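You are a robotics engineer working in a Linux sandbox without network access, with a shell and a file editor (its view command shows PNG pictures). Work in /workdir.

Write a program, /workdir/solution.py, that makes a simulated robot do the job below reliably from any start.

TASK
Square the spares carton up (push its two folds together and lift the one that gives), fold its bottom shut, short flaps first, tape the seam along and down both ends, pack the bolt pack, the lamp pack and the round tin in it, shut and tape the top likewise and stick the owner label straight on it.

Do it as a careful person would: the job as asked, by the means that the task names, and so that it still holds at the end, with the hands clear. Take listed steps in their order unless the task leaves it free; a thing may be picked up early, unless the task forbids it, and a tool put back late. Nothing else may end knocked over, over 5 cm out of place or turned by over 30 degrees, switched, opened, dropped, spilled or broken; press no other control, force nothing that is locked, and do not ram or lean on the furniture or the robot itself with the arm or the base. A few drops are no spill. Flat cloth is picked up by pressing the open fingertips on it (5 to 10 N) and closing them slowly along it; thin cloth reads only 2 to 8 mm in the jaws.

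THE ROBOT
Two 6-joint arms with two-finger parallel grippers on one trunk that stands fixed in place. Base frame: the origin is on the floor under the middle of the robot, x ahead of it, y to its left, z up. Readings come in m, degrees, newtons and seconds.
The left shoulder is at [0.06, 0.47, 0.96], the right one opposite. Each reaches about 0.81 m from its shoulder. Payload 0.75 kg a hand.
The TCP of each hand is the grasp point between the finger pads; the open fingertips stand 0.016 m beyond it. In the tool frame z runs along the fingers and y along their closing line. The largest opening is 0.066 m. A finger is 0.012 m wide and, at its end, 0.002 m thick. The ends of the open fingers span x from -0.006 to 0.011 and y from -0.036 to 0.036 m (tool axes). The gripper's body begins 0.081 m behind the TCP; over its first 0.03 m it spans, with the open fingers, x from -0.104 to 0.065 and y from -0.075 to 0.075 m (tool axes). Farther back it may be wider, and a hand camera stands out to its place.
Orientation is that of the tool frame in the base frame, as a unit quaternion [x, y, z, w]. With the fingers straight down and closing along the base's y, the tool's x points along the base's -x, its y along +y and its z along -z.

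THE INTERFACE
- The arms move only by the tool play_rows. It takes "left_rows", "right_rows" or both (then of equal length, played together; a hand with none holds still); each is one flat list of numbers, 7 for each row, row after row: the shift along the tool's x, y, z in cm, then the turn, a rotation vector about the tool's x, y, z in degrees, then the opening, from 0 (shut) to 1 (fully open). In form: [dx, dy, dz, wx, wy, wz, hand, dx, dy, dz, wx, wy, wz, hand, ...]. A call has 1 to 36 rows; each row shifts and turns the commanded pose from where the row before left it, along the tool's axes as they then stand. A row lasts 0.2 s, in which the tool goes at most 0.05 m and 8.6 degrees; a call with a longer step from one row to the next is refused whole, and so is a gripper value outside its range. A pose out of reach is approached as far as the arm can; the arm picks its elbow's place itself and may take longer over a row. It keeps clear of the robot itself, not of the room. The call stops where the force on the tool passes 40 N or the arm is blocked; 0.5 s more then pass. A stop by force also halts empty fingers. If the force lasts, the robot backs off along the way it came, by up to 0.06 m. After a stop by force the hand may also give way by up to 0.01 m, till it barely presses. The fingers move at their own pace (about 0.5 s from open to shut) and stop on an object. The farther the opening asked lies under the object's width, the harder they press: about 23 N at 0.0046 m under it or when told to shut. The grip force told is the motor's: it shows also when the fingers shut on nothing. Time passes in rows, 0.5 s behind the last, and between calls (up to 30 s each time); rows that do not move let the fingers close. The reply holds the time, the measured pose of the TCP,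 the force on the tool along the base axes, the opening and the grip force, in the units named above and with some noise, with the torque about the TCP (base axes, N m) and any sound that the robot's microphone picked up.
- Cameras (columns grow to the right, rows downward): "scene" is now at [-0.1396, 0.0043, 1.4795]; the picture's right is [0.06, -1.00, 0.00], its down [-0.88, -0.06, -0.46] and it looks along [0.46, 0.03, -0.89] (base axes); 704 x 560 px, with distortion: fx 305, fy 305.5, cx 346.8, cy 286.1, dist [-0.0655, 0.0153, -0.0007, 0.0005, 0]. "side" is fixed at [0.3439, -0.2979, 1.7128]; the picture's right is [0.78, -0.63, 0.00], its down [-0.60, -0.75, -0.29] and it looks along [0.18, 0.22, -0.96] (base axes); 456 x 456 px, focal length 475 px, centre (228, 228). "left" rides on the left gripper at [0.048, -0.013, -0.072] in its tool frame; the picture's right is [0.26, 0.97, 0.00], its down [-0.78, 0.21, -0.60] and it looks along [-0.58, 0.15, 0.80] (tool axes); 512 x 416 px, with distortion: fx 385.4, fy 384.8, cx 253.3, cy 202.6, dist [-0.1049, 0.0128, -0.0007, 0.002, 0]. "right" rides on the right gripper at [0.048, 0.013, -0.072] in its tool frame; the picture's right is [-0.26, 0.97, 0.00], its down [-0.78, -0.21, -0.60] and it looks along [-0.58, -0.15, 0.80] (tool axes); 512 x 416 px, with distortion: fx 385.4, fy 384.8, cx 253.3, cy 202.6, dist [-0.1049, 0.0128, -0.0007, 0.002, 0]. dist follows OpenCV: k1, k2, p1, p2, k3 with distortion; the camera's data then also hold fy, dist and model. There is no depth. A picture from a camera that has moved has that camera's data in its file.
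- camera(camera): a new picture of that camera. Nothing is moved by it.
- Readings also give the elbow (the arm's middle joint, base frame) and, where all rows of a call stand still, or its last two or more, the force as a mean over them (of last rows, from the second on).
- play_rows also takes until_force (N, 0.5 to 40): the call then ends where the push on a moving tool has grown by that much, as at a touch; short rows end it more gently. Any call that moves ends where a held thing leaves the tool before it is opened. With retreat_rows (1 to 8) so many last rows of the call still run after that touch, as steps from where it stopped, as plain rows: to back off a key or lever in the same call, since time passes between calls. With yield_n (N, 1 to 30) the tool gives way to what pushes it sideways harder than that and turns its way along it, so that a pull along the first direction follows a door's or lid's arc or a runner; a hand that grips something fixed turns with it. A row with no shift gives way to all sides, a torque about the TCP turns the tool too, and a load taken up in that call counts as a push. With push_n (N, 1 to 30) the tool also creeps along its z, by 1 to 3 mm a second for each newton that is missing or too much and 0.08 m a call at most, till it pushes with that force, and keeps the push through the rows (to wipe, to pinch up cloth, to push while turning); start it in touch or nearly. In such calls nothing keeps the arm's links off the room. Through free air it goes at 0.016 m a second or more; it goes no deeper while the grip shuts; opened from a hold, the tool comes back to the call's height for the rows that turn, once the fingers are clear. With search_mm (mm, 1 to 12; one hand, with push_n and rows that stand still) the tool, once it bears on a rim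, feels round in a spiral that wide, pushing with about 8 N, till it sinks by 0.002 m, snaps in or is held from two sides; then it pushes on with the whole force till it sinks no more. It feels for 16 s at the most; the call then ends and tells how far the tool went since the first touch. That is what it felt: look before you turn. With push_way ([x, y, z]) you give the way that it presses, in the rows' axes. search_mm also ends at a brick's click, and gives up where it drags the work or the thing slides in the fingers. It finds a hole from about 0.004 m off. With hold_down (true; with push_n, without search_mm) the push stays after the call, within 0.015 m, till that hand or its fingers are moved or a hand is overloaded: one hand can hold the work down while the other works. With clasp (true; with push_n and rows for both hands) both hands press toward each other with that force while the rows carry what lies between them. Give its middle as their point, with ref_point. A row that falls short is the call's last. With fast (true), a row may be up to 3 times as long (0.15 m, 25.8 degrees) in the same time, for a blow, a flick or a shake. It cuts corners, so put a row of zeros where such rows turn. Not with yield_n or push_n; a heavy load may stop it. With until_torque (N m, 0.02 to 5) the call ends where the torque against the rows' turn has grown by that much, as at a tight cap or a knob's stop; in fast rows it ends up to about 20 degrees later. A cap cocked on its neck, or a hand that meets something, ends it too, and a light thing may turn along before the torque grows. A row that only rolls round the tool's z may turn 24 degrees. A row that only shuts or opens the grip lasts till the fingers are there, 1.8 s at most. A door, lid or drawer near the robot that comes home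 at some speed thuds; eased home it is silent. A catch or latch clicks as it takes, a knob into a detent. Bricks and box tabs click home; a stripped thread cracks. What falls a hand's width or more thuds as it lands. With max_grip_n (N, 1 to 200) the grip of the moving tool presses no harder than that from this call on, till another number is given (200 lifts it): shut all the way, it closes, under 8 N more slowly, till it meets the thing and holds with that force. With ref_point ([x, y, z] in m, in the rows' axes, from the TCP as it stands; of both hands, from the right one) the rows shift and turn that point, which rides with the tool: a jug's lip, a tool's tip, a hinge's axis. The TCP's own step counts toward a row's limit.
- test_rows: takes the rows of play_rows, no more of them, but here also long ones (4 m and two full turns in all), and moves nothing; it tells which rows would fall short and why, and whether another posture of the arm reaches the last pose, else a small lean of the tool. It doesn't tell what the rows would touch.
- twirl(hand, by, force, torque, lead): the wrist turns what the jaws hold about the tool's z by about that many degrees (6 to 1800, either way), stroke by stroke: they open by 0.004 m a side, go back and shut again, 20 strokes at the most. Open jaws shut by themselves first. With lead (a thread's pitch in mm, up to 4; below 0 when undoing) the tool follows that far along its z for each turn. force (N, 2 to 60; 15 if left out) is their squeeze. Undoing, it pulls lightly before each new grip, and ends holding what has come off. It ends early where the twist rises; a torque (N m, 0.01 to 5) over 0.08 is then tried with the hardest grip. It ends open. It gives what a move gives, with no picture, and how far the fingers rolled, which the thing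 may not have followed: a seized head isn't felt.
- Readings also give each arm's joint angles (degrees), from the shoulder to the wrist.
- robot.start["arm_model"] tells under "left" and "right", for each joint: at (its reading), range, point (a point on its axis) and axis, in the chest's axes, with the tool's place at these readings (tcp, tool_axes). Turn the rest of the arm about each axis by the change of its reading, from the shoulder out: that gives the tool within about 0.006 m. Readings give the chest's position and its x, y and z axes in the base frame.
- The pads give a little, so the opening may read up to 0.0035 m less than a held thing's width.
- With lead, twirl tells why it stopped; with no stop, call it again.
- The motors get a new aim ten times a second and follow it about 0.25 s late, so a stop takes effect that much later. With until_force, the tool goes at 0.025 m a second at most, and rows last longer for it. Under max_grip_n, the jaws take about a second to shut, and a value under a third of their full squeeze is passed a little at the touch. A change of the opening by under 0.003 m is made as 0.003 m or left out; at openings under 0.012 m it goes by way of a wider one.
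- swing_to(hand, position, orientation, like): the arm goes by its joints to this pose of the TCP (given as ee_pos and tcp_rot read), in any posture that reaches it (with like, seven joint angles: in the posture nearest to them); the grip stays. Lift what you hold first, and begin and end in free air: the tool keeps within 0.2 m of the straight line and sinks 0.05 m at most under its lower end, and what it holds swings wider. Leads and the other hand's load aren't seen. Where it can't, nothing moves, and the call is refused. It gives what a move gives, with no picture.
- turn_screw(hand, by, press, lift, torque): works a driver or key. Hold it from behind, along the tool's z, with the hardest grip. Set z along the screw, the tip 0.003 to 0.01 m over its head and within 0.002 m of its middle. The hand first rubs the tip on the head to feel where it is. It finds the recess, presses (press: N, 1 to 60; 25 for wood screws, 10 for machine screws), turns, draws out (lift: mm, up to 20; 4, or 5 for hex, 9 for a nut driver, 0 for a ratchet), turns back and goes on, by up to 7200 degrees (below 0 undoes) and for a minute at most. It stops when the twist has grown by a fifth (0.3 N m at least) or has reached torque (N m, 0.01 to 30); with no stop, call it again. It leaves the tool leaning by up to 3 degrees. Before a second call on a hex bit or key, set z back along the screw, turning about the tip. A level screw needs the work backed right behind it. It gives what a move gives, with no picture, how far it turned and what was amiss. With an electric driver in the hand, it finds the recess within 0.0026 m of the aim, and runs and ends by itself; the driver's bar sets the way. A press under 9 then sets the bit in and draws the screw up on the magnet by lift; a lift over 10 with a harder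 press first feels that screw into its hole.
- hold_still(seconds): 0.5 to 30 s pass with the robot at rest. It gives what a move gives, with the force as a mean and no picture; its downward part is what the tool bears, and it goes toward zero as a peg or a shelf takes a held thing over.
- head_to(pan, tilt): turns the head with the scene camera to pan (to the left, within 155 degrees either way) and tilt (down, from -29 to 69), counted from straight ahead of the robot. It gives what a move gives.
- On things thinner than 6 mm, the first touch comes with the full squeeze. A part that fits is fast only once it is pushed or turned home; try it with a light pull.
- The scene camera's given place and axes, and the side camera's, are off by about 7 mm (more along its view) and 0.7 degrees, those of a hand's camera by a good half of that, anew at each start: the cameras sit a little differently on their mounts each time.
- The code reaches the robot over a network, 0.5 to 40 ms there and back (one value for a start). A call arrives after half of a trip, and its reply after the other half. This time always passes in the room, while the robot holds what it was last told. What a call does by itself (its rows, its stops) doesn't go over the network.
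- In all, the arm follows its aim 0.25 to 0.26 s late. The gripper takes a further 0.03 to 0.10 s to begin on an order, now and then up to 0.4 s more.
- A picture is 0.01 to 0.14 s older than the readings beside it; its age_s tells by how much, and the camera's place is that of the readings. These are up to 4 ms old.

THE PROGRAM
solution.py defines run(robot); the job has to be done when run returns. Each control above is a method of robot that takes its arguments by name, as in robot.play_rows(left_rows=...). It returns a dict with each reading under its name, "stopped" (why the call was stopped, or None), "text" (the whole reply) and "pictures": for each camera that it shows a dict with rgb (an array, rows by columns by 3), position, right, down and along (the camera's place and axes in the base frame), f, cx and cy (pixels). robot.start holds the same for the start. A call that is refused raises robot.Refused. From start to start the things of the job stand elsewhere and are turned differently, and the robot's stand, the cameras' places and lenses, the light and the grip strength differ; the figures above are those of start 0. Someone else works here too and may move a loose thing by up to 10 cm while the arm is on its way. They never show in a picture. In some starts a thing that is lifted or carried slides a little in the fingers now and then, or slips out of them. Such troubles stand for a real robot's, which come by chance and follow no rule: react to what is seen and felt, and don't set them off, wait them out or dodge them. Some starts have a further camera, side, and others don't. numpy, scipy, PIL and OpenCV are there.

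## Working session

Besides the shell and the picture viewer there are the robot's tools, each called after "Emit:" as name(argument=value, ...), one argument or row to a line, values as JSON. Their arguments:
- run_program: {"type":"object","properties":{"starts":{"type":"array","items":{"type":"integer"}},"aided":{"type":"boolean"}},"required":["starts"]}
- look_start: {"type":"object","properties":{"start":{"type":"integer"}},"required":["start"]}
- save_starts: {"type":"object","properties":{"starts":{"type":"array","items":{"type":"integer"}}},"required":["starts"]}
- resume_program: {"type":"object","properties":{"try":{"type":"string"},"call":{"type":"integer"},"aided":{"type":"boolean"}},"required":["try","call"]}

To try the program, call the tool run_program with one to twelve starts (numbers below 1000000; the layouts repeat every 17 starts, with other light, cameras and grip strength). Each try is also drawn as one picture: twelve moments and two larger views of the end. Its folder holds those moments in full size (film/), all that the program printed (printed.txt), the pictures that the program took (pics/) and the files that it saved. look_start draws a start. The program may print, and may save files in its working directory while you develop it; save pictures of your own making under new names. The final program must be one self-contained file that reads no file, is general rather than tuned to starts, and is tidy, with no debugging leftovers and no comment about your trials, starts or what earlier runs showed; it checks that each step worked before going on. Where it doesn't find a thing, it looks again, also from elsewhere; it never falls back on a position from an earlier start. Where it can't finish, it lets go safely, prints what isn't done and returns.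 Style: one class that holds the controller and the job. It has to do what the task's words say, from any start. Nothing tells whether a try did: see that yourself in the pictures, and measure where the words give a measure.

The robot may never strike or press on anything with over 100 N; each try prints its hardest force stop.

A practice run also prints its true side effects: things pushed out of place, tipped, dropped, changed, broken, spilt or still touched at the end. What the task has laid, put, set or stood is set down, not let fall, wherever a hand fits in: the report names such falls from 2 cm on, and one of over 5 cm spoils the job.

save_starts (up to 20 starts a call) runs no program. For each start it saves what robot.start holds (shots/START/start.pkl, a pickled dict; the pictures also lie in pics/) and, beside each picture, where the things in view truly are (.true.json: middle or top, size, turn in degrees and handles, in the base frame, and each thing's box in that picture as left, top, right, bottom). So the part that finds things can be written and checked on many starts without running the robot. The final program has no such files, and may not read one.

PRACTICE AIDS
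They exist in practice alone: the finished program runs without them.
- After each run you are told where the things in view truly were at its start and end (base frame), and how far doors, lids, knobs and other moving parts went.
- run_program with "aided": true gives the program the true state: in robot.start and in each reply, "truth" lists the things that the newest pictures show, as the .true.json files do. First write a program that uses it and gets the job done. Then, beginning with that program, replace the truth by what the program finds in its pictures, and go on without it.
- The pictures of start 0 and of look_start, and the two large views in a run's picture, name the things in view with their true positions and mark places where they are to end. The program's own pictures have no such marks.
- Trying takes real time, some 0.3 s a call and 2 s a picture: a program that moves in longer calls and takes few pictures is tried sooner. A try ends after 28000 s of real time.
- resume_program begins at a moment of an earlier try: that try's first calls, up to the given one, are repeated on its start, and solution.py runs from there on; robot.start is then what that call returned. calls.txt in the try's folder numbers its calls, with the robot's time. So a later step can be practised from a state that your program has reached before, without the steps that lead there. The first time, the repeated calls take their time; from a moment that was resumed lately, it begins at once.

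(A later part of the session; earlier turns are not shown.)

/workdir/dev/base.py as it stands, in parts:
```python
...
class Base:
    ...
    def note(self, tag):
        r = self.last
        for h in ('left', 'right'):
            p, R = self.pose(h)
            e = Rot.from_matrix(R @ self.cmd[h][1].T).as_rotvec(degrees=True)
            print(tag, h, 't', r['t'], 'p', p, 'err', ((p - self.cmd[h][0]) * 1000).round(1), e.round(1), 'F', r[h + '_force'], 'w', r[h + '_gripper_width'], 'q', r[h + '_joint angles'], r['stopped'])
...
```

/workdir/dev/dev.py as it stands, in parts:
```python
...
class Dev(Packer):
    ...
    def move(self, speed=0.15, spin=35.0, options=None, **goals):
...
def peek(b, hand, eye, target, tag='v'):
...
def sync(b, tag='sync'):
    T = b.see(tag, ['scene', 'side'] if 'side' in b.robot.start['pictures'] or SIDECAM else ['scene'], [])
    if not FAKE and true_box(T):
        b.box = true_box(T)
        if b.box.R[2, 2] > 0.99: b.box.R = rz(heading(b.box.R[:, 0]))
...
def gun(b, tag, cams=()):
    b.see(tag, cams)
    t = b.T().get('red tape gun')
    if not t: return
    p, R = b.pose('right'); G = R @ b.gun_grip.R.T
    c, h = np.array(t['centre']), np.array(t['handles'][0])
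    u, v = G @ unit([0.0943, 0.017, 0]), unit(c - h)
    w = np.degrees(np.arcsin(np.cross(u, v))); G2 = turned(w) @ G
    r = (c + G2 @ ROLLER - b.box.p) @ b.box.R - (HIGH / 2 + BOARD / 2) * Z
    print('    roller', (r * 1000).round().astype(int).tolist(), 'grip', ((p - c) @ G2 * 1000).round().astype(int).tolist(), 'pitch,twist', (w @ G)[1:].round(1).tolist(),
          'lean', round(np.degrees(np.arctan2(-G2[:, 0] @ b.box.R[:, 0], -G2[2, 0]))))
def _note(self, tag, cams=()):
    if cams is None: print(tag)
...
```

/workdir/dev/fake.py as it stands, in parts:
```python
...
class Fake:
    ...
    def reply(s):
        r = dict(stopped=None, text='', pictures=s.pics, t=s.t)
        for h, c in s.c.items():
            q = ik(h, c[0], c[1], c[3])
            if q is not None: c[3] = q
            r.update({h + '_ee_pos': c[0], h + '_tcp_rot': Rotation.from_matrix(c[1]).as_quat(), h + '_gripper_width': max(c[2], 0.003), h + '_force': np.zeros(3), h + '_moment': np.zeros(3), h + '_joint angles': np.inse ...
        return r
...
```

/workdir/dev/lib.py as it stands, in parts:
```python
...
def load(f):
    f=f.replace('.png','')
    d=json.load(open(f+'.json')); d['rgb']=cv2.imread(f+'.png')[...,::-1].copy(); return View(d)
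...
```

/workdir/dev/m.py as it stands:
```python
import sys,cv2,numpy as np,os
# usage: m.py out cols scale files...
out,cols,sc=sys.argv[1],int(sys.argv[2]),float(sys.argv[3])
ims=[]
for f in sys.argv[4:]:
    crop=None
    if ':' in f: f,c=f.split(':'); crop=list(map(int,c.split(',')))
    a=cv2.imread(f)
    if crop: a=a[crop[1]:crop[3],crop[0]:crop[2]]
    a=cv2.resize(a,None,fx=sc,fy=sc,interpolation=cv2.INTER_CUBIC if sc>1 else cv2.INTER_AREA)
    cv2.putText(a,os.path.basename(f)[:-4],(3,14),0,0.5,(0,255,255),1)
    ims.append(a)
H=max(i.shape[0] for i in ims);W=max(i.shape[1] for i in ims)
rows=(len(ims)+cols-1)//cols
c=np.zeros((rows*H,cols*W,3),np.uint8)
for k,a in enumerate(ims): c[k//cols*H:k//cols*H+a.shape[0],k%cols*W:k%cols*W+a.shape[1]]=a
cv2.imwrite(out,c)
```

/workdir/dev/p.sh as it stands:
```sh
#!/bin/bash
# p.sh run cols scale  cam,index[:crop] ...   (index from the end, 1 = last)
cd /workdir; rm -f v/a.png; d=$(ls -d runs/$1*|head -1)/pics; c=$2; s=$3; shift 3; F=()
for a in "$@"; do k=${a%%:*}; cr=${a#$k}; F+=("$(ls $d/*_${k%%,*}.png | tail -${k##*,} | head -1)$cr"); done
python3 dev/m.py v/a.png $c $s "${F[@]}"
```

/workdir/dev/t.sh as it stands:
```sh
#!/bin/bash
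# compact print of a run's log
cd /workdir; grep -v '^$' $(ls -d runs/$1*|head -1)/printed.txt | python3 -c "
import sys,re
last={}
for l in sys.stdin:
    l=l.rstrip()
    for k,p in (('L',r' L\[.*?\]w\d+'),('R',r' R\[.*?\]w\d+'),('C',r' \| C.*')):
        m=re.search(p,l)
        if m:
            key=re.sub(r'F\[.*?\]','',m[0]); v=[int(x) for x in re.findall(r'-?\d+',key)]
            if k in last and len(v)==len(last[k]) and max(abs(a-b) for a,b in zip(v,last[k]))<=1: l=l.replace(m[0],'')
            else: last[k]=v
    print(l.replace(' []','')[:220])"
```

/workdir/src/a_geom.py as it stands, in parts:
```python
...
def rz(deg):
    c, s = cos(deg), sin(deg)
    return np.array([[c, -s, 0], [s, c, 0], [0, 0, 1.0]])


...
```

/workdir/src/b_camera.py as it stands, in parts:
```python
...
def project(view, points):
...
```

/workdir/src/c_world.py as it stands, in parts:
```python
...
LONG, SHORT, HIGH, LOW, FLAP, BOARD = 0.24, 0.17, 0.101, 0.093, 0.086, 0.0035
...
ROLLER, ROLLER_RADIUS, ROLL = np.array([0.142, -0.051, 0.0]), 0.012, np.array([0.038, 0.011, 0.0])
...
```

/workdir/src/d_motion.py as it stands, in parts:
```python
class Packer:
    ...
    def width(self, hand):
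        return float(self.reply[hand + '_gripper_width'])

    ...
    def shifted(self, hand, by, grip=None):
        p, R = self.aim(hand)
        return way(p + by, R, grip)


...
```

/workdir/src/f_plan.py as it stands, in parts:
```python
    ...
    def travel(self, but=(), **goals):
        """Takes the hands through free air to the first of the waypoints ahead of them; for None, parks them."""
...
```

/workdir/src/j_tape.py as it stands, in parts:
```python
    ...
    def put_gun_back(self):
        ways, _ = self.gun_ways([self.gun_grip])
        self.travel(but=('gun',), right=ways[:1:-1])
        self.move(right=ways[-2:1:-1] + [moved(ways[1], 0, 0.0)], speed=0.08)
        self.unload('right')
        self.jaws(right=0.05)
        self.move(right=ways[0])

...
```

Emit:
resume_program(
  try="046_start1",
  call=136,
  aided=true,
)

```text
start 1: the program ran to its end; ended at 244 s after 19 calls; force stops 0; side effects: spares carton back bottom is still touched; spares tape gun is still touched; picture: runs/047_start1/film.png
truly, at the start (base frame, m): spares carton middle [0.445, 0.05, 0.722], turned -90.0 degrees; bolt pack middle [0.424, 0.384, 0.737], turned -80.0 degrees; spares carton inside top [0.4, 0.05, 0.808], turned -90.0 degrees; lamp pack middle [0.333, -0.32, 0.74], turned -93.0 degrees; round tin middle [0.318, 0.305, 0.735], turned -167.0 degrees; owner label middle [0.485, 0.265, 0.795], turned -90.0 degrees; spares carton back bottom flap middle [0.351, -0.12, 0.732], turned to 0.0 degrees (shut 90.0, open 0.0); label feeder middle [0.511, 0.265, 0.757], turned -90.0 degrees; spares carton left bottom flap middle [0.355, 0.085, 0.729], turned to 0.0 degrees (shut 90.0, open 0.0); spares carton left wall middle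 [0.445, 0.085, 0.729], turned to 2.0 degrees (shut 90.0, open 0.0); spares carton front bottom flap middle [0.351, 0.05, 0.722], turned to 0.0 degrees (shut 90.0, open 0.0); spares carton back wall middle [0.445, -0.12, 0.732], turned to 178.0 degrees (shut 90.0, open 0.0); spares carton left top flap middle [0.535, 0.085, 0.729], turned to 0.0 degrees (shut 90.0, open 0.0); spares carton front top flap middle [0.539, 0.05, 0.722], turned to 0.0 degrees (shut 90.0, open 0.0); spares carton back top flap middle [0.539, -0.12, 0.732], turned to 0.0 degrees (shut 90.0, open 0.0)
truly, at the end (base frame, m): spares carton middle [0.415, -0.129, 0.856], turned -25.0 degrees; bolt pack middle [0.424, 0.384, 0.737], turned -80.0 degrees; spares carton inside top [0.451, -0.05, 0.901], turned -25.0 degrees; lamp pack middle [0.333, -0.32, 0.74], turned -93.0 degrees; round tin middle [0.318, 0.305, 0.735], turned -167.0 degrees; owner label middle [0.485, 0.265, 0.795], turned -90.0 degrees; spares carton back bottom flap middle [0.469, -0.01, 0.907], turned to 90.3 degrees (shut 90.0, open 0.0); spares carton back wall middle [0.487, 0.029, 0.856], turned to 90.2 degrees (shut 90.0, open 0.0); red tape gun middle [0.28, 0.025, 1.096], turned -24.0 degrees; spares carton left bottom flap middle [0.379, -0.017, 0.898], turned to 96.8 degrees (shut 90.0, open 0.0); spares carton front bottom flap middle [0.433, -0.09, 0.907], turned to 90.2 degrees (shut 90.0, open 0.0); spares carton right bottom flap middle [0.523, -0.083, 0.903], turned to 90.0 degrees (shut 90.0, open 0.0); spares carton left wall middle [0.34, 0.001, 0.856], turned to 89.8 degrees (shut 90.0, open 0.0); spares carton back top flap middle [0.488, 0.03, 0.763], turned to -0.9 degrees (shut 90.0, open 0.0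); spares carton left top flap middle [0.34, 0.001, 0.766], turned to -1.3 degrees (shut 90.0, open 0.0); spares carton front top flap middle [0.417, -0.125, 0.763], turned to 5.6 degrees (shut 90.0, open 0.0)
truly, parts that move: spares carton back bottom flap turns from 90 (shut) to 0 (open) degrees: 0 at the start, 0 to 90.3 on the way, 90.3 at the end; spares carton left bottom flap turns from 90 (shut) to 0 (open) degrees: 0 at the start, 0 to 96.8 on the way, 96.8 at the end; spares carton left wall turns from 90 (shut) to 0 (open) degrees: 2 at the start, 2 to 89.8 on the way, 89.8 at the end; spares carton front bottom flap turns from 90 (shut) to 0 (open) degrees: 0 at the start, 0 to 90.3 on the way, 90.2 at the end; spares carton back wall turns from 90 (shut) to 0 (open) degrees: 178 at the start, 90.2 to 178 on the way, 90.2 at the end; spares carton left top flap turns from 90 (shut) to 0 (open) degrees: 0 at the start, -1.3 to 0 on the way, -1.3 at the end; spares carton front top flap turns from 90 (shut) to 0 (open) degrees: 0 at the start, 0 to 6.4 on the way, 5.6 at the end; spares carton back top flap turns from 90 (shut) to 0 (open) degrees: 0 at the start, -0.9 to 0 on the way, -0.9 at the end
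```

```bash
cd /workdir && bash dev/t.sh 047 && bash dev/p.sh 047 3 2.5 scene,6:230,150,430,380 scene,5:230,150,430,380 scene,4:230,150,430,380 scene,3:230,150,430,380 scene,2:230,150,430,380 scene,1:230,150,430,380
```

```text
#138 aside L[457 21 923]e[1 0 0]F[2 2 24]w0 R[544 -97 1098]e[-1 1 -1]F[7 3 4]w22 | C[451 -49 856] h155 r-0 t0 s90 bb90 fb90 ft5 lb97 rb90
    roller [-23, 1, 11] grip [-50, -14, 3] pitch,twist [-0.2, -1.2] lean -13
   #139 heard: rip, rip
#139 60 R[449 -56 1107]e[-1 -2 -1]F[7 4 4]w22
    roller [56, 3, 11] grip [-50, -14, 2] pitch,twist [0.1, -1.1] lean -6
   #140 heard: rip, rip
#141 end R[356 -12 1110]e[-7 2 -3]F[1 4 -2]w22
    roller [127, 7, 6] grip [-51, -12, 2] pitch,twist [-0.4, -0.7] lean 4
#142 over R[265 31 1100]e[2 -1 -1]F[1 -2 0]w22
    roller [138, 7, 8] grip [-49, -14, 0] pitch,twist [-0.4, -1.4] lean 31
#144 round R[220 52 1046]e[2 -1 -3]F[-3 4 0]w22
    roller [135, 5, -17] grip [-49, -14, -1] pitch,twist [0.4, -1.0] lean 48
#145 down R[221 51 1018]e[3 -1 -3]F[-3 3 0]w22
    roller [135, 5, -46] grip [-49, -14, 0] pitch,twist [0.3, -1.9] lean 48
#147 down R[221 50 995]e[4 -2 -3]F[-5 3 0]w22
    roller [135, 6, -69] grip [-49, -14, 0] pitch,twist [0.6, -2.6] lean 47
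#148 c1 R[225 51 991]e[6 -1 1]F[0 1 1]w22
    roller [140, 5, -80] grip [-49, -15, -1] pitch,twist [0.1, -2.8] lean 44
#149 c2 R[223 51 982]e[4 -1 2]F[0 2 -1]w22
    roller [146, 4, -91] grip [-50, -15, -1] pitch,twist [0.4, -2.1] lean 43
   #150 heard: snap
#151 c3 R[216 53 972]e[0 0 1]F[1 1 0]w22
    roller [157, 4, -105] grip [-50, -15, 0] pitch,twist [0.3, -2.5] lean 41
#153 c4 R[206 57 985]e[0 0 1]F[1 0 -11]w22
    roller [192, 4, -104] grip [-50, -14, 0] pitch,twist [0.4, -2.7] lean 33
#155 c5 R[255 37 1140]e[1 1 1]F[0 1 -10]w22
    roller [193, 4, 37] grip [-51, -13, 0] pitch,twist [-0.4, -2.4] lean 18
```

View /workdir/v/a.png

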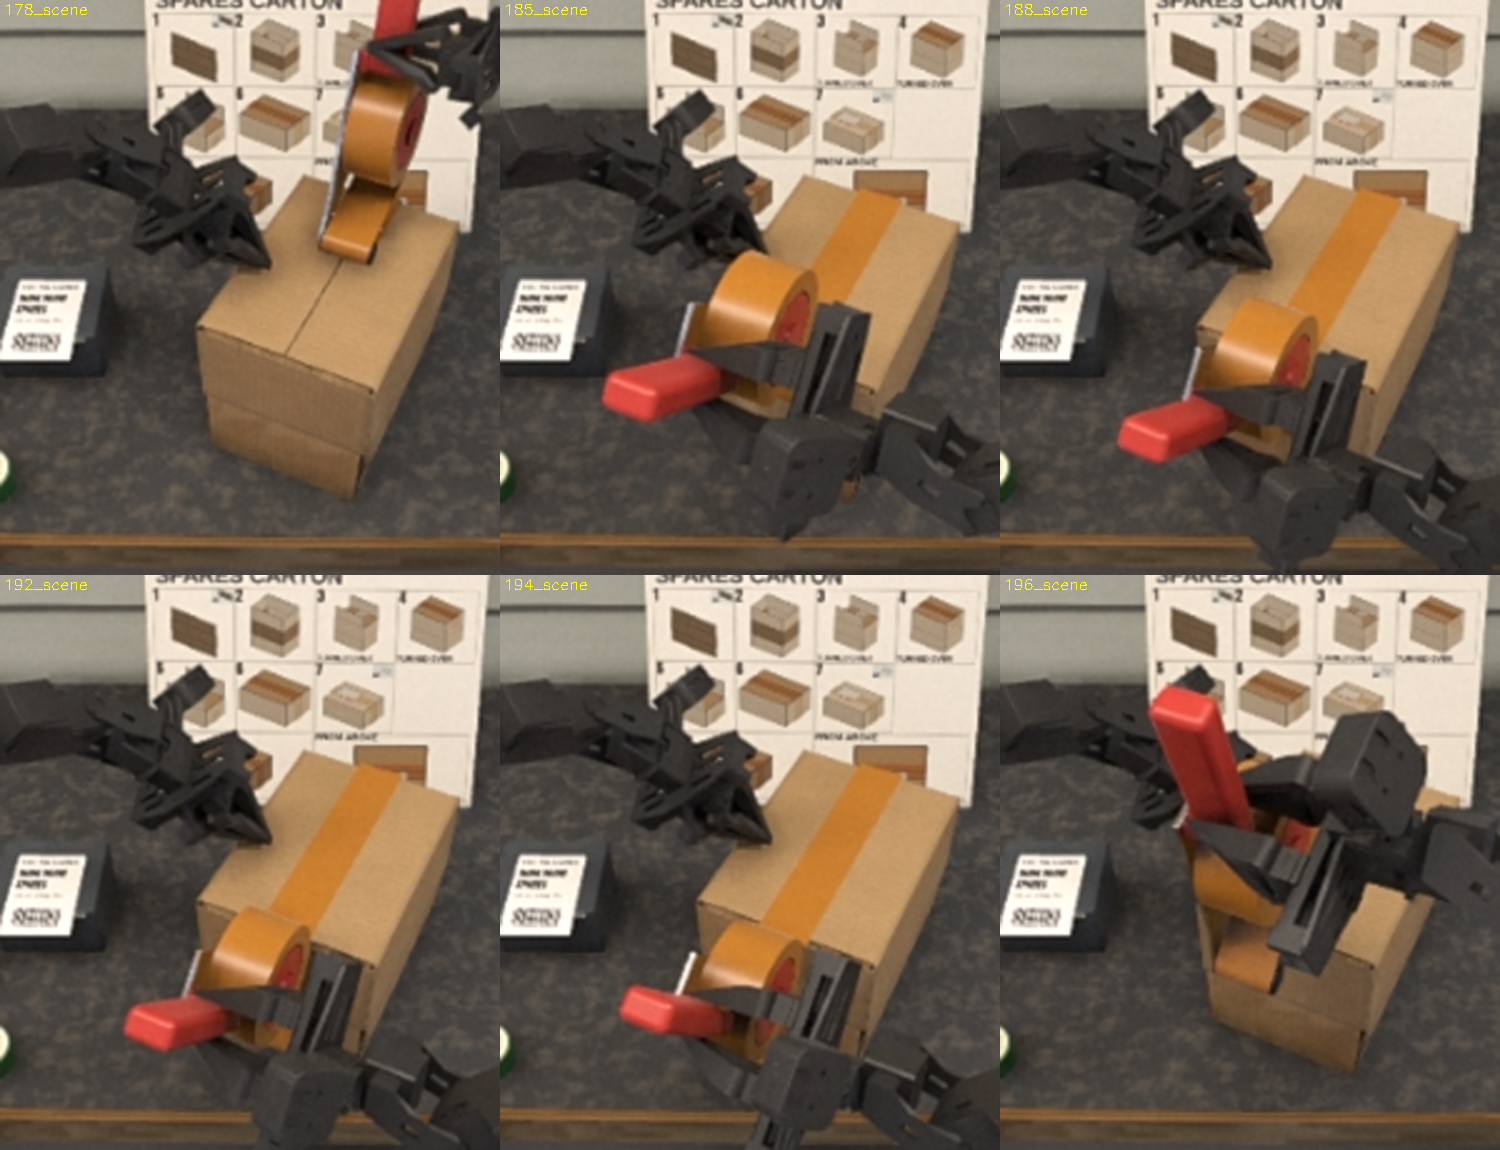

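```bash
cd /workdir && cat > dev/e28.py <<'E'
RESUME = ('047_start1', 155)
def main(b):
    b.move(left=b.shifted('left', [0, 0.03, 0.05]))
    b.put_gun_back()
    b.travel(left=None, right=None)
    sync(b)
    peek(b, 'left', b.box.p + b.box.R @ [0.27, -0.03, 0.08], b.box.p + b.box.R @ [0.12, 0, 0])
    b.travel(left=None)
    peek(b, 'right', b.box.p + b.box.R @ [-0.25, 0.1, 0.14], b.box.p + b.box.R @ [-0.12, 0, 0])
QUIET = True
E
./mk dev/e28.py && timeout 200 python3 dev/fake.py
```

```text
chose right room 0.0150 cost 0.0012
161 sync, 162 v, 164 v, 
robot time 32 cpu 1
least room between the arms [] palm {}
```

Emit:
resume_program(
  try="047_start1",
  call=155,
  aided=true,
)

```text
start 1: the program ran to its end; ended at 276 s after 13 calls; force stops 0; side effects: none; picture: runs/048_start1/film.png
truly, at the start (base frame, m): spares carton middle [0.445, 0.05, 0.722], turned -90.0 degrees; bolt pack middle [0.424, 0.384, 0.737], turned -80.0 degrees; spares carton inside top [0.4, 0.05, 0.808], turned -90.0 degrees; lamp pack middle [0.333, -0.32, 0.74], turned -93.0 degrees; round tin middle [0.318, 0.305, 0.735], turned -167.0 degrees; owner label middle [0.485, 0.265, 0.795], turned -90.0 degrees; spares carton back bottom flap middle [0.351, -0.12, 0.732], turned to 0.0 degrees (shut 90.0, open 0.0); label feeder middle [0.511, 0.265, 0.757], turned -90.0 degrees; spares carton left bottom flap middle [0.355, 0.085, 0.729], turned to 0.0 degrees (shut 90.0, open 0.0); spares carton left wall middle [0.445, 0.085, 0.729], turned to 2.0 degrees (shut 90.0, open 0.0); spares carton front bottom flap middle [0.351, 0.05, 0.722], turned to 0.0 degrees (shut 90.0, open 0.0); spares carton back wall middle [0.445, -0.12, 0.732], turned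 to 178.0 degrees (shut 90.0, open 0.0); spares carton left top flap middle [0.535, 0.085, 0.729], turned to 0.0 degrees (shut 90.0, open 0.0); spares carton front top flap middle [0.539, 0.05, 0.722], turned to 0.0 degrees (shut 90.0, open 0.0); spares carton back top flap middle [0.539, -0.12, 0.732], turned to 0.0 degrees (shut 90.0, open 0.0)
truly, at the end (base frame, m): spares carton middle [0.415, -0.12, 0.856], turned -24.0 degrees; bolt pack middle [0.424, 0.384, 0.737], turned -80.0 degrees; spares carton inside top [0.45, -0.041, 0.901], turned -24.0 degrees; lamp pack middle [0.333, -0.32, 0.74], turned -93.0 degrees; round tin middle [0.318, 0.305, 0.735], turned -167.0 degrees; owner label middle [0.485, 0.265, 0.795], turned -90.0 degrees; spares carton right wall middle [0.562, -0.09, 0.856], turned to 89.8 degrees (shut 90.0, open 0.0); spares carton right bottom flap middle [0.522, -0.073, 0.903], turned to 90.0 degrees (shut 90.0, open 0.0); spares carton right top flap middle [0.563, -0.091, 0.767], turned to -1.2 degrees (shut 90.0, open 0.0); spares carton front bottom flap middle [0.433, -0.081, 0.907], turned to 90.2 degrees (shut 90.0, open 0.0); spares carton back bottom flap middle [0.468, -0.001, 0.907], turned to 90.3 degrees (shut 90.0, open 0.0); spares carton back wall middle [0.486, 0.038, 0.856], turned to 90.2 degrees (shut 90.0, open 0.0); spares carton front top flap middle [0.415, -0.12, 0.763], turned to 1.3 degrees (shut 90.0, open 0.0); leaflet middle [0.804, -0.035, 0.853], turned -90.0 degrees; red tape gun middle [0.529, -0.376, 0.749], turned -2.0 degrees; spares carton left bottom flap middle [0.378, -0.009, 0.898], turned to 96.8 degrees (shut 90.0, open 0.0)
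truly, parts that move: spares carton back bottom flap turns from 90 (shut) to 0 (open) degrees: 0 at the start, 0 to 90.3 on the way, 90.3 at the end; spares carton left bottom flap turns from 90 (shut) to 0 (open) degrees: 0 at the start, 0 to 96.8 on the way, 96.8 at the end; spares carton left wall turns from 90 (shut) to 0 (open) degrees: 2 at the start, 2 to 89.8 on the way, 89.8 at the end; spares carton front bottom flap turns from 90 (shut) to 0 (open) degrees: 0 at the start, 0 to 90.3 on the way, 90.2 at the end; spares carton back wall turns from 90 (shut) to 0 (open) degrees: 178 at the start, 90.2 to 178 on the way, 90.2 at the end; spares carton left top flap turns from 90 (shut) to 0 (open) degrees: 0 at the start, -1.3 to 0 on the way, -1.3 at the end; spares carton front top flap turns from 90 (shut) to 0 (open) degrees: 0 at the start, 0 to 6.4 on the way, 1.3 at the end; spares carton back top flap turns from 90 (shut) to 0 (open) degrees: 0 at the start, 0 to 2.2 on the way, 2.2 at the end
```

```bash
cd /workdir && bash dev/t.sh 048 && bash dev/p.sh 048 3 1.2 scene,1:130,50,530,460 left,1 right,1
```

```text
chose right room 0.0150 cost 0.0012
#163 sync fb90
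#165 v L[278 44 894]e[-1 0 1]F[-4 7 0]w0 | C[450 -41 856] h156 r0 t0 s90 bb90 bt2 fb90 lb97 rb90
#168 v R[608 -186 940]e[1 -2 -1]F[-7 -2 2]w50 | C[450 -41 856] h156 r-0 t0 s90 bb90 fb90 lb97 rb90
```

View /workdir/v/a.png

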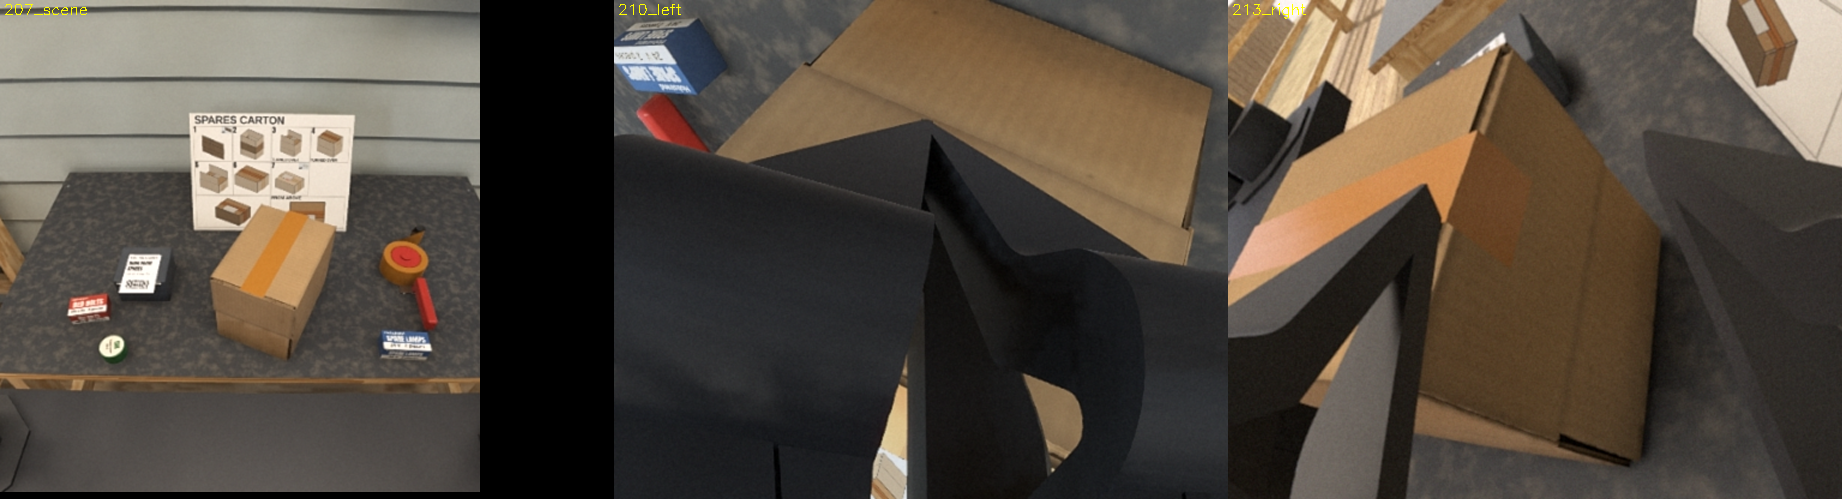

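```bash
cd /workdir && cat dev/lib2.py dev/maps.py | head -60; cat > /tmp/g.py <<'E'
exec(open('/workdir/dev/lib2.py').read())
import pickle
V=pickle.load(open('/workdir/runs/011_start1/views.pkl','rb'))
T={}
for v in V: T.update(v.truth)
t=T['red tape gun']; G=rz(t['yaw']); c=np.array(t['centre'])
out=[]
for v in V:
    if v.camera!='right': continue
    px=project(v,c+G@ROLLER)
    if 20<px[0]<490 and 20<px[1]<400 and v.free[int(px[1]),int(px[0])]:
        print(v.n,((v.p-c)@G).round(3))
        im=cv2.getRectSubPix(v.rgb,(160,160),tuple(px)); out.append(cv2.resize(im,None,fx=4,fy=4,interpolation=cv2.INTER_CUBIC))
im=np.hstack(out); im=(255*(im/255.)**0.6).astype(np.uint8)
cv2.imwrite('/workdir/v/a.png',im[...,::-1])
E
timeout 60 python3 /tmp/g.py; bash dev/p.sh 047 1 2 left,1 && cp v/a.png v/b.png; timeout 60 python3 /tmp/g.py >/dev/null
```

```text
import json,glob,os,sys,pickle,time
for f in sorted(glob.glob('/workdir/src/[a-c]*.py')): exec(compile(open(f).read(),f,'exec'))
np.set_printoptions(precision=4, suppress=True, linewidth=200)
def save(f,a): cv2.imwrite(f,a[...,::-1] if a.ndim==3 else a)
exec(open('/workdir/dev/lib2.py').read())
def things(s):
    T={}
    for f in glob.glob(f'/workdir/shots/{s}/pics/*.true.json'):
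        for t in json.load(open(f))['things']: T[t['name']]=t
    if 'spares carton' not in T:
        t=T['spares carton left wall']; yaw=heading(-np.array(t['axis']))
        T['spares carton']={'centre':np.array(t['pivot'])+rz(yaw)@[0,0.05,0],'yaw':yaw-90}
    return T
if __name__=='__main__':
    ims=[]
    for s in range(17):
        T=things(s); st=pickle.load(open(f'shots/{s}/start.pkl','rb'))
        v=view_of(st['pictures']['scene'])
        g=level_grid(0.15,0.85,-0.56,0.56,TABLE,0.003)
        im=(sample(v.rgb,project(v,g))*0.7).astype(np.uint8)
        def poly(c,yaw,xs,ys,col):
            P=np.array([[xs[0],ys[0],0],[xs[1],ys[0],0],[xs[1],ys[1],0],[xs[0],ys[1],0]])@rz(yaw).T+c
            cv2.polylines(im,[np.column_stack([(0.56-P[:,1])/.003,(0.85-P[:,0])/.003]).round().astype(np.int32)],True,col,1); return P
        C=T['spares carton']; c=np.array(C['centre']); Q=rz(C['yaw']+90)
        poly(c,C['yaw'],(-.12,.29),(-.137,.137),(255,255,0))
        out=f"{s:2} c{c[:2]} {C['yaw']+90:3.0f}"
        for n in ('label feeder','owner label','bolt pack','round tin','lamp pack','red tape gun'):
            if n in T:
                t=T[n]; a,b=t['size'][0]/2,t['size'][1]/2
                P=(poly(np.array(t['centre']),t['yaw'],(-a,a),(-b,b),(0,255,255))-c)@Q*1000
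                if n!='owner label': out+=f" | {n.split()[-1] if 'pack' not in n else n[:4]} x{P[:,0].min():4.0f}..{P[:,0].max():4.0f} gap{(P[:,1].min()-120 if P[0,1]>0 else -290-P[:,1].max()):4.0f}"
        print(out)
        cv2.putText(im,str(s),(3,15),0,0.6,(0,255,0),2); ims.append(im)
    ims+= [ims[0]*0]*3
    save('v/a.png',np.vstack([np.hstack(ims[i:i+4]) for i in range(0,20,4)]))
12 [-0.046  0.228  0.317]
24 [-0.139  0.187  0.347]
27 [-0.081 -0.051  0.357]
30 [-0.119 -0.042  0.357]
```

View /workdir/v/a.png

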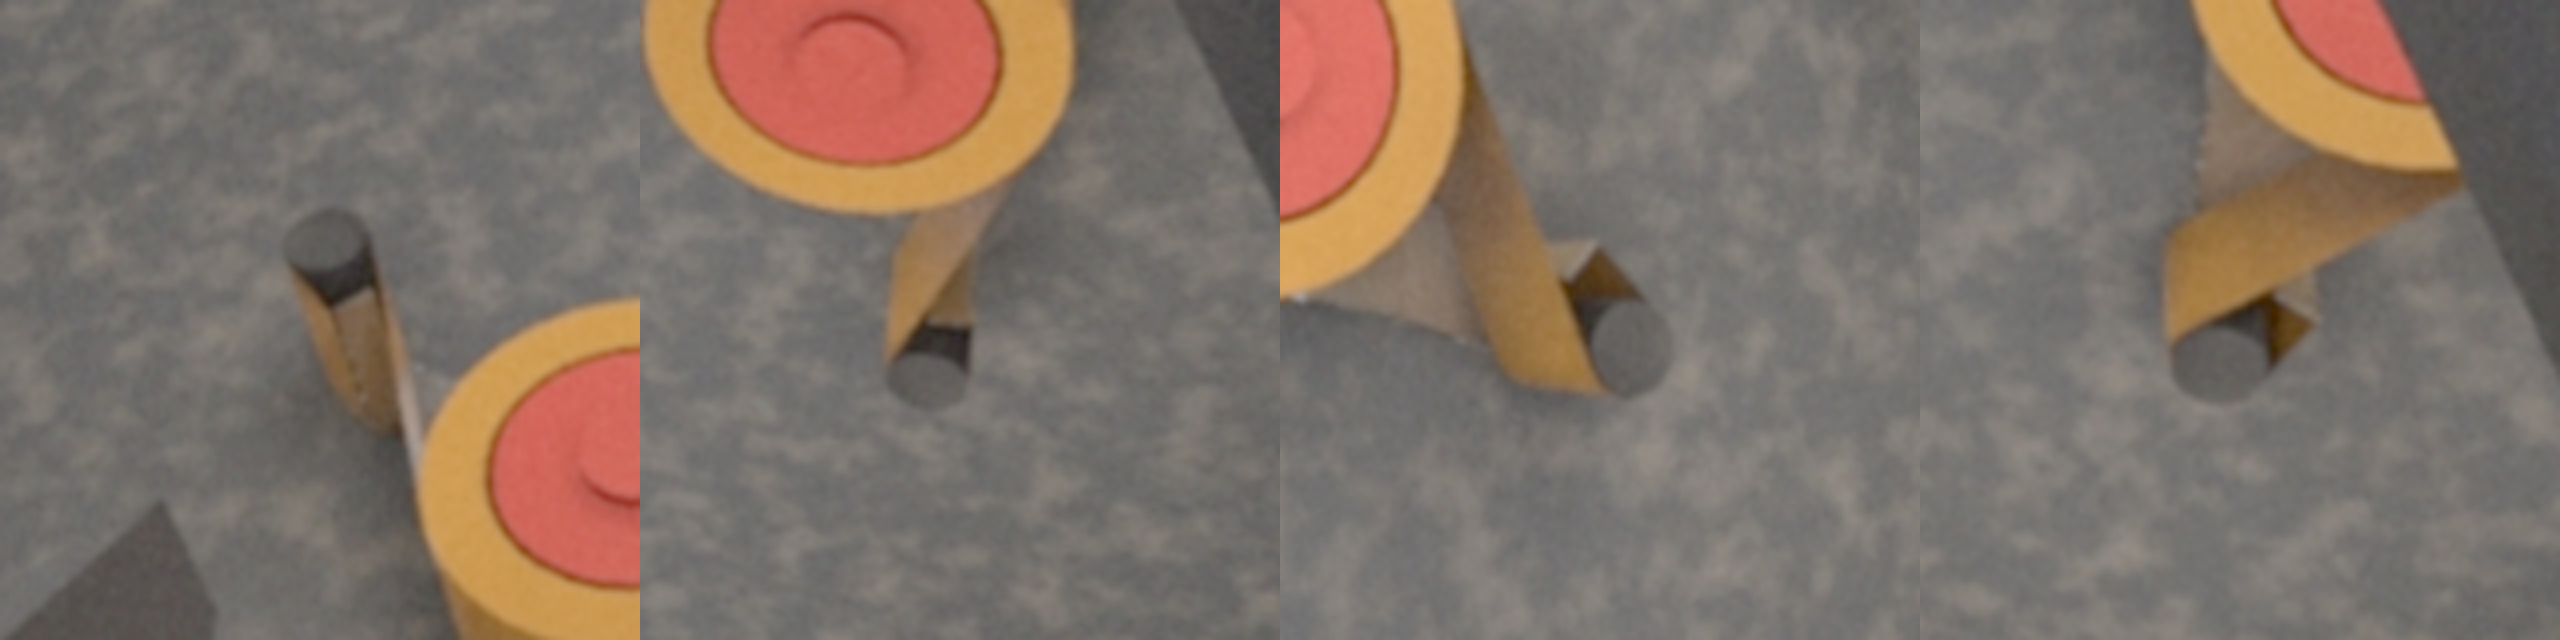

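```bash
cd /workdir && cat > dev/e29.py <<'E'
RESUME = ('047_start1', 142)
def main(b):
    at, end, r = b.roller_at, LONG / 2 + BOARD, ROLLER_RADIUS
    def go(tag, w, cams=()):
        b.move(speed=0.04, spin=20, right=w); b.note(tag, cams)
    b.note('over', ['scene'])
    go('round', [at(end + r + 0.004, 0.0, 49), at(end + r, -0.004, 49, (-7, 0))])
    go('down', at(end + r, -0.025, 49, (-7, 0)))
    go('lean', at(end + r, -0.025, 66, (-7, 0)))
    go('down', at(end + r, -0.055, 66, (-7, 0)), ['scene'])
    go('c1', at(end + r + 0.004, -0.06, 45))
    go('c2', at(end + r + 0.012, -0.065, 38))
    go('c3', at(end + r + 0.020, -0.075, 34))
    go('c3', at(end + r + 0.028, -0.09, 34))
    go('c3', at(end + r + 0.034, -0.105, 34))
    go('c3', at(end + r + 0.038, -0.12, 34))
    go('c3', at(end + r + 0.04, -0.14, 34))
    go('c3', at(end + r + 0.04, -0.16, 34))
    go('c4', at(end + r + 0.06, -0.1, 30))
    go('c5', at(end + r + 0.06, 0.1, 0), ['scene'])
QUIET = True
E
./mk dev/e29.py && timeout 200 python3 dev/fake.py
```

```text
142 over, 143 round, 144 down, 145 lean, 146 down, 147 c1, 148 c2, 149 c3, 150 c3, 151 c3, 152 c3, 153 c3, 154 c3, 155 c4, 156 c5, 
robot time 28 cpu 1
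least room between the arms [] palm {}
```

Emit:
resume_program(
  try="047_start1",
  call=142,
  aided=true,
)

```text
start 1: the program ran to its end; ended at 255 s after 17 calls; force stops 0; side effects: spares carton back bottom is still touched; spares tape gun is still touched; picture: runs/049_start1/film.png
truly, at the start (base frame, m): spares carton middle [0.445, 0.05, 0.722], turned -90.0 degrees; bolt pack middle [0.424, 0.384, 0.737], turned -80.0 degrees; spares carton inside top [0.4, 0.05, 0.808], turned -90.0 degrees; lamp pack middle [0.333, -0.32, 0.74], turned -93.0 degrees; round tin middle [0.318, 0.305, 0.735], turned -167.0 degrees; owner label middle [0.485, 0.265, 0.795], turned -90.0 degrees; spares carton back bottom flap middle [0.351, -0.12, 0.732], turned to 0.0 degrees (shut 90.0, open 0.0); label feeder middle [0.511, 0.265, 0.757], turned -90.0 degrees; spares carton left bottom flap middle [0.355, 0.085, 0.729], turned to 0.0 degrees (shut 90.0, open 0.0); spares carton left wall middle [0.445, 0.085, 0.729], turned to 2.0 degrees (shut 90.0, open 0.0); spares carton front bottom flap middle [0.351, 0.05, 0.722], turned to 0.0 degrees (shut 90.0, open 0.0); spares carton back wall middle [0.445, -0.12, 0.732], turned to 178.0 degrees (shut 90.0, open 0.0); spares carton left top flap middle [0.535, 0.085, 0.729], turned to 0.0 degrees (shut 90.0, open 0.0); spares carton front top flap middle [0.539, 0.05, 0.722], turned to 0.0 degrees (shut 90.0, open 0.0); spares carton back top flap middle [0.539, -0.12, 0.732], turned to 0.0 degrees (shut 90.0, open 0.0)
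truly, at the end (base frame, m): spares carton middle [0.415, -0.129, 0.856], turned -25.0 degrees; bolt pack middle [0.424, 0.384, 0.737], turned -80.0 degrees; spares carton inside top [0.451, -0.05, 0.901], turned -25.0 degrees; lamp pack middle [0.333, -0.32, 0.74], turned -93.0 degrees; round tin middle [0.318, 0.305, 0.735], turned -167.0 degrees; owner label middle [0.485, 0.265, 0.795], turned -90.0 degrees; spares carton back bottom flap middle [0.47, -0.01, 0.907], turned to 90.3 degrees (shut 90.0, open 0.0); spares carton back wall middle [0.488, 0.029, 0.856], turned to 90.2 degrees (shut 90.0, open 0.0); red tape gun middle [0.317, 0.009, 1.143], turned 136.0 degrees; spares carton left bottom flap middle [0.379, -0.017, 0.898], turned to 96.8 degrees (shut 90.0, open 0.0); spares carton front bottom flap middle [0.433, -0.09, 0.907], turned to 90.2 degrees (shut 90.0, open 0.0); spares carton right bottom flap middle [0.523, -0.083, 0.903], turned to 90.0 degrees (shut 90.0, open 0.0); spares carton left wall middle [0.34, 0.001, 0.856], turned to 89.8 degrees (shut 90.0, open 0.0); spares carton right wall middle [0.562, -0.1, 0.856], turned to 89.8 degrees (shut 90.0, open 0.0); spares carton left top flap middle [0.34, 0.001, 0.766], turned to -1.3 degrees (shut 90.0, open 0.0); spares carton front top flap middle [0.417, -0.125, 0.763], turned to 5.5 degrees (shut 90.0, open 0.0)
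truly, parts that move: spares carton back bottom flap turns from 90 (shut) to 0 (open) degrees: 0 at the start, 0 to 90.3 on the way, 90.3 at the end; spares carton left bottom flap turns from 90 (shut) to 0 (open) degrees: 0 at the start, 0 to 96.8 on the way, 96.8 at the end; spares carton left wall turns from 90 (shut) to 0 (open) degrees: 2 at the start, 2 to 89.8 on the way, 89.8 at the end; spares carton front bottom flap turns from 90 (shut) to 0 (open) degrees: 0 at the start, 0 to 90.3 on the way, 90.2 at the end; spares carton back wall turns from 90 (shut) to 0 (open) degrees: 178 at the start, 90.2 to 178 on the way, 90.2 at the end; spares carton left top flap turns from 90 (shut) to 0 (open) degrees: 0 at the start, -1.3 to 0 on the way, -1.3 at the end; spares carton front top flap turns from 90 (shut) to 0 (open) degrees: 0 at the start, 0 to 6.4 on the way, 5.5 at the end; spares carton back top flap turns from 90 (shut) to 0 (open) degrees: 0 at the start, 0 to 0 on the way, 0 at the end
```

```bash
cd /workdir && bash dev/t.sh 049 && bash dev/p.sh 049 3 2.5 scene,3:230,150,430,380 scene,2:230,150,430,380 scene,1:230,150,430,380
```

```text
#143 over L[457 21 923]e[1 0 0]F[0 1 23]w0 R[265 31 1100]e[2 -1 -1]F[1 -2 -2]w22 | C[451 -50 856] h156 r-0 t0 s90 bb90 fb90 ft6 lb97 rb90
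    roller [138, 7, 8] grip [-49, -14, 0] pitch,twist [-0.4, -1.4] lean 31
   #144 heard: rip
#144 round R[222 51 1063]e[5 -2 6]F[-7 5 1]w22
    roller [134, 6, -2] grip [-49, -14, 0] pitch,twist [-0.7, -3.7] lean 48
   #145 heard: rip
#145 down R[232 48 1037]e[14 -5 1]F[-4 4 1]w24
    roller [135, 9, -37] grip [-50, -14, 0] pitch,twist [-0.4, -8.9] lean 43
   #146 heard: snap, rip
#146 lean R[199 64 994]e[17 -5 -1]F[-4 -7 -2]w24
    roller [136, 11, -50] grip [-50, -15, 0] pitch,twist [-1.0, -10.6] lean 57
#148 down R[198 65 965]e[16 -4 0]F[-3 3 0]w24
    roller [136, 11, -78] grip [-50, -15, 0] pitch,twist [-1.1, -10.6] lean 58
#149 c1 R[225 49 1011]e[1 0 2]F[2 9 -9]w24
    roller [166, 7, -77] grip [-51, -14, 0] pitch,twist [-0.8, -10.0] lean 35
#150 c2 R[237 44 1018]e[1 0 2]F[1 9 -7]w24
    roller [172, 6, -77] grip [-51, -14, 0] pitch,twist [-0.3, -8.7] lean 29
#151 c3 R[240 42 1014]e[1 0 2]F[-1 2 0]w23
    roller [179, 5, -86] grip [-52, -14, 0] pitch,twist [0.1, -8.0] lean 26
#152 c3 R[234 44 997]e[2 -1 0]F[1 1 0]w23
    roller [185, 6, -103] grip [-52, -14, 0] pitch,twist [-0.1, -7.8] lean 26
#153 c3 R[228 47 982]e[1 -1 0]F[1 2 0]w23
    roller [191, 6, -116] grip [-52, -14, 0] pitch,twist [-0.2, -7.6] lean 26
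   #154 heard: snap
#154 c3 R[225 49 966]e[2 -1 0]F[2 0 0]w23
    roller [193, 7, -132] grip [-52, -14, 0] pitch,twist [-0.6, -7.4] lean 27
#155 c3 R[223 50 945]e[2 -1 -1]F[1 0 0]w23
    roller [196, 7, -153] grip [-52, -14, 0] pitch,twist [-0.4, -7.7] lean 26
#156 c3 R[222 49 925]e[1 -1 -2]F[0 -3 0]w23
    roller [197, 9, -173] grip [-52, -15, 0] pitch,twist [-0.3, -7.8] lean 26
#157 c4 R[216 53 992]e[2 0 0]F[1 -1 -10]w23
    roller [216, 5, -110] grip [-53, -14, 0] pitch,twist [-0.1, -7.3] lean 23
#159 c5 R[306 13 1198]e[0 1 -1]F[2 0 -7]w22
    roller [200, 1, 93] grip [-55, -13, 1] pitch,twist [0.3, -0.6] lean -1
```

View /workdir/v/a.png

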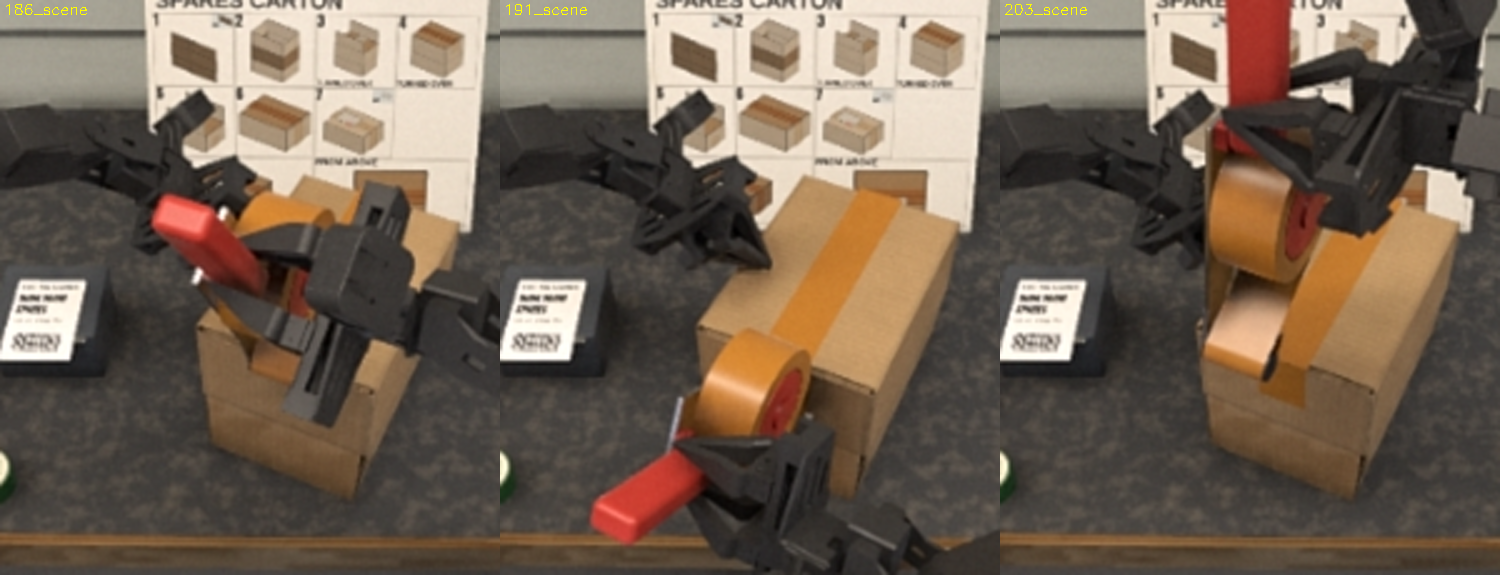

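```bash
cd /workdir && python3 - <<'E'
s=open('dev/dev.py').read()
s=s.replace("-G2[2, 0]))))\n","-G2[2, 0]))), 'M', (np.array(b.reply['right_moment']) @ G).round(2).tolist(), 'w', b.width('right'), b.reply.get('right_grasp_force'))\n")
open('dev/dev.py','w').write(s)
E
cat > dev/e29.py <<'E'
RESUME = ('047_start1', 142)
def main(b):
    at, end, r = b.roller_at, LONG / 2 + BOARD, ROLLER_RADIUS
    def go(tag, w, cams=()):
        b.move(speed=0.04, spin=20, right=w); b.note(tag, cams)
    b.note('over', ['scene'])
    go('free', at(end + r + 0.006, 0.0, 62))
    for k, f in enumerate((2, 3, 4, 5, 6, 8, 10, 12, 14)):
        go(f'press {f}', at(end + r, -0.004 - 0.005 * k, 62, (-f, 0)))
    go('down', at(end + r, -0.05, 62, (-10, 0)), ['right'])
    go('cut', at(end + r, -0.05, 52, (-10, 0)))
    go('cut', at(end + r, -0.05, 44, (-10, 0)))
    go('cut', at(end + r, -0.05, 38, (-10, 0)))
    go('c4', at(end + r + 0.04, -0.05, 30))
    go('c5', at(end + r + 0.06, 0.1, 0), ['scene'])
QUIET = True
E
./mk dev/e29.py && timeout 200 python3 dev/fake.py
```

```text
142 over, 143 free, 144 press 2, 145 press 3, 146 press 4, 147 press 5, 148 press 6, 149 press 8, 150 press 10, 151 press 12, 152 press 14, 153 down, 154 cut, 155 cut, 156 cut, 157 c4, 158 c5, 
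robot time 24 cpu 1
least room between the arms [] palm {}
```

Emit:
resume_program(
  try="047_start1",
  call=142,
  aided=true,
)

```text
start 1: the program ran to its end; ended at 251 s after 19 calls; force stops 0; side effects: spares carton back bottom is still touched; spares tape gun is still touched; picture: runs/050_start1/film.png
truly, at the start (base frame, m): spares carton middle [0.445, 0.05, 0.722], turned -90.0 degrees; bolt pack middle [0.424, 0.384, 0.737], turned -80.0 degrees; spares carton inside top [0.4, 0.05, 0.808], turned -90.0 degrees; lamp pack middle [0.333, -0.32, 0.74], turned -93.0 degrees; round tin middle [0.318, 0.305, 0.735], turned -167.0 degrees; owner label middle [0.485, 0.265, 0.795], turned -90.0 degrees; spares carton back bottom flap middle [0.351, -0.12, 0.732], turned to 0.0 degrees (shut 90.0, open 0.0); label feeder middle [0.511, 0.265, 0.757], turned -90.0 degrees; spares carton left bottom flap middle [0.355, 0.085, 0.729], turned to 0.0 degrees (shut 90.0, open 0.0); spares carton left wall middle [0.445, 0.085, 0.729], turned to 2.0 degrees (shut 90.0, open 0.0); spares carton front bottom flap middle [0.351, 0.05, 0.722], turned to 0.0 degrees (shut 90.0, open 0.0); spares carton back wall middle [0.445, -0.12, 0.732], turned to 178.0 degrees (shut 90.0, open 0.0); spares carton left top flap middle [0.535, 0.085, 0.729], turned to 0.0 degrees (shut 90.0, open 0.0); spares carton front top flap middle [0.539, 0.05, 0.722], turned to 0.0 degrees (shut 90.0, open 0.0); spares carton back top flap middle [0.539, -0.12, 0.732], turned to 0.0 degrees (shut 90.0, open 0.0)
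truly, at the end (base frame, m): spares carton middle [0.416, -0.129, 0.856], turned -24.0 degrees; bolt pack middle [0.424, 0.384, 0.737], turned -80.0 degrees; spares carton inside top [0.452, -0.05, 0.901], turned -24.0 degrees; lamp pack middle [0.333, -0.32, 0.74], turned -93.0 degrees; round tin middle [0.318, 0.305, 0.735], turned -167.0 degrees; owner label middle [0.485, 0.265, 0.795], turned -90.0 degrees; spares carton back bottom flap middle [0.47, -0.01, 0.907], turned to 90.3 degrees (shut 90.0, open 0.0); spares carton back wall middle [0.488, 0.029, 0.856], turned to 90.2 degrees (shut 90.0, open 0.0); red tape gun middle [0.318, 0.008, 1.142], turned 137.0 degrees; spares carton left bottom flap middle [0.38, -0.017, 0.898], turned to 96.7 degrees (shut 90.0, open 0.0); spares carton front bottom flap middle [0.434, -0.09, 0.907], turned to 90.2 degrees (shut 90.0, open 0.0); spares carton right bottom flap middle [0.524, -0.082, 0.903], turned to 90.0 degrees (shut 90.0, open 0.0); spares carton left wall middle [0.341, 0.0, 0.856], turned to 89.8 degrees (shut 90.0, open 0.0); spares carton back top flap middle [0.488, 0.03, 0.763], turned to -0.8 degrees (shut 90.0, open 0.0); spares carton left top flap middle [0.34, 0.001, 0.766], turned to -1.3 degrees (shut 90.0, open 0.0); spares carton front top flap middle [0.418, -0.125, 0.763], turned to 5.1 degrees (shut 90.0, open 0.0)
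truly, parts that move: spares carton back bottom flap turns from 90 (shut) to 0 (open) degrees: 0 at the start, 0 to 90.3 on the way, 90.3 at the end; spares carton left bottom flap turns from 90 (shut) to 0 (open) degrees: 0 at the start, 0 to 96.8 on the way, 96.7 at the end; spares carton left wall turns from 90 (shut) to 0 (open) degrees: 2 at the start, 2 to 89.8 on the way, 89.8 at the end; spares carton front bottom flap turns from 90 (shut) to 0 (open) degrees: 0 at the start, 0 to 90.3 on the way, 90.2 at the end; spares carton back wall turns from 90 (shut) to 0 (open) degrees: 178 at the start, 90.2 to 178 on the way, 90.2 at the end; spares carton left top flap turns from 90 (shut) to 0 (open) degrees: 0 at the start, -1.3 to 0 on the way, -1.3 at the end; spares carton front top flap turns from 90 (shut) to 0 (open) degrees: 0 at the start, 0 to 5.6 on the way, 5.1 at the end; spares carton back top flap turns from 90 (shut) to 0 (open) degrees: 0 at the start, -0.9 to 0 on the way, -0.8 at the end
```

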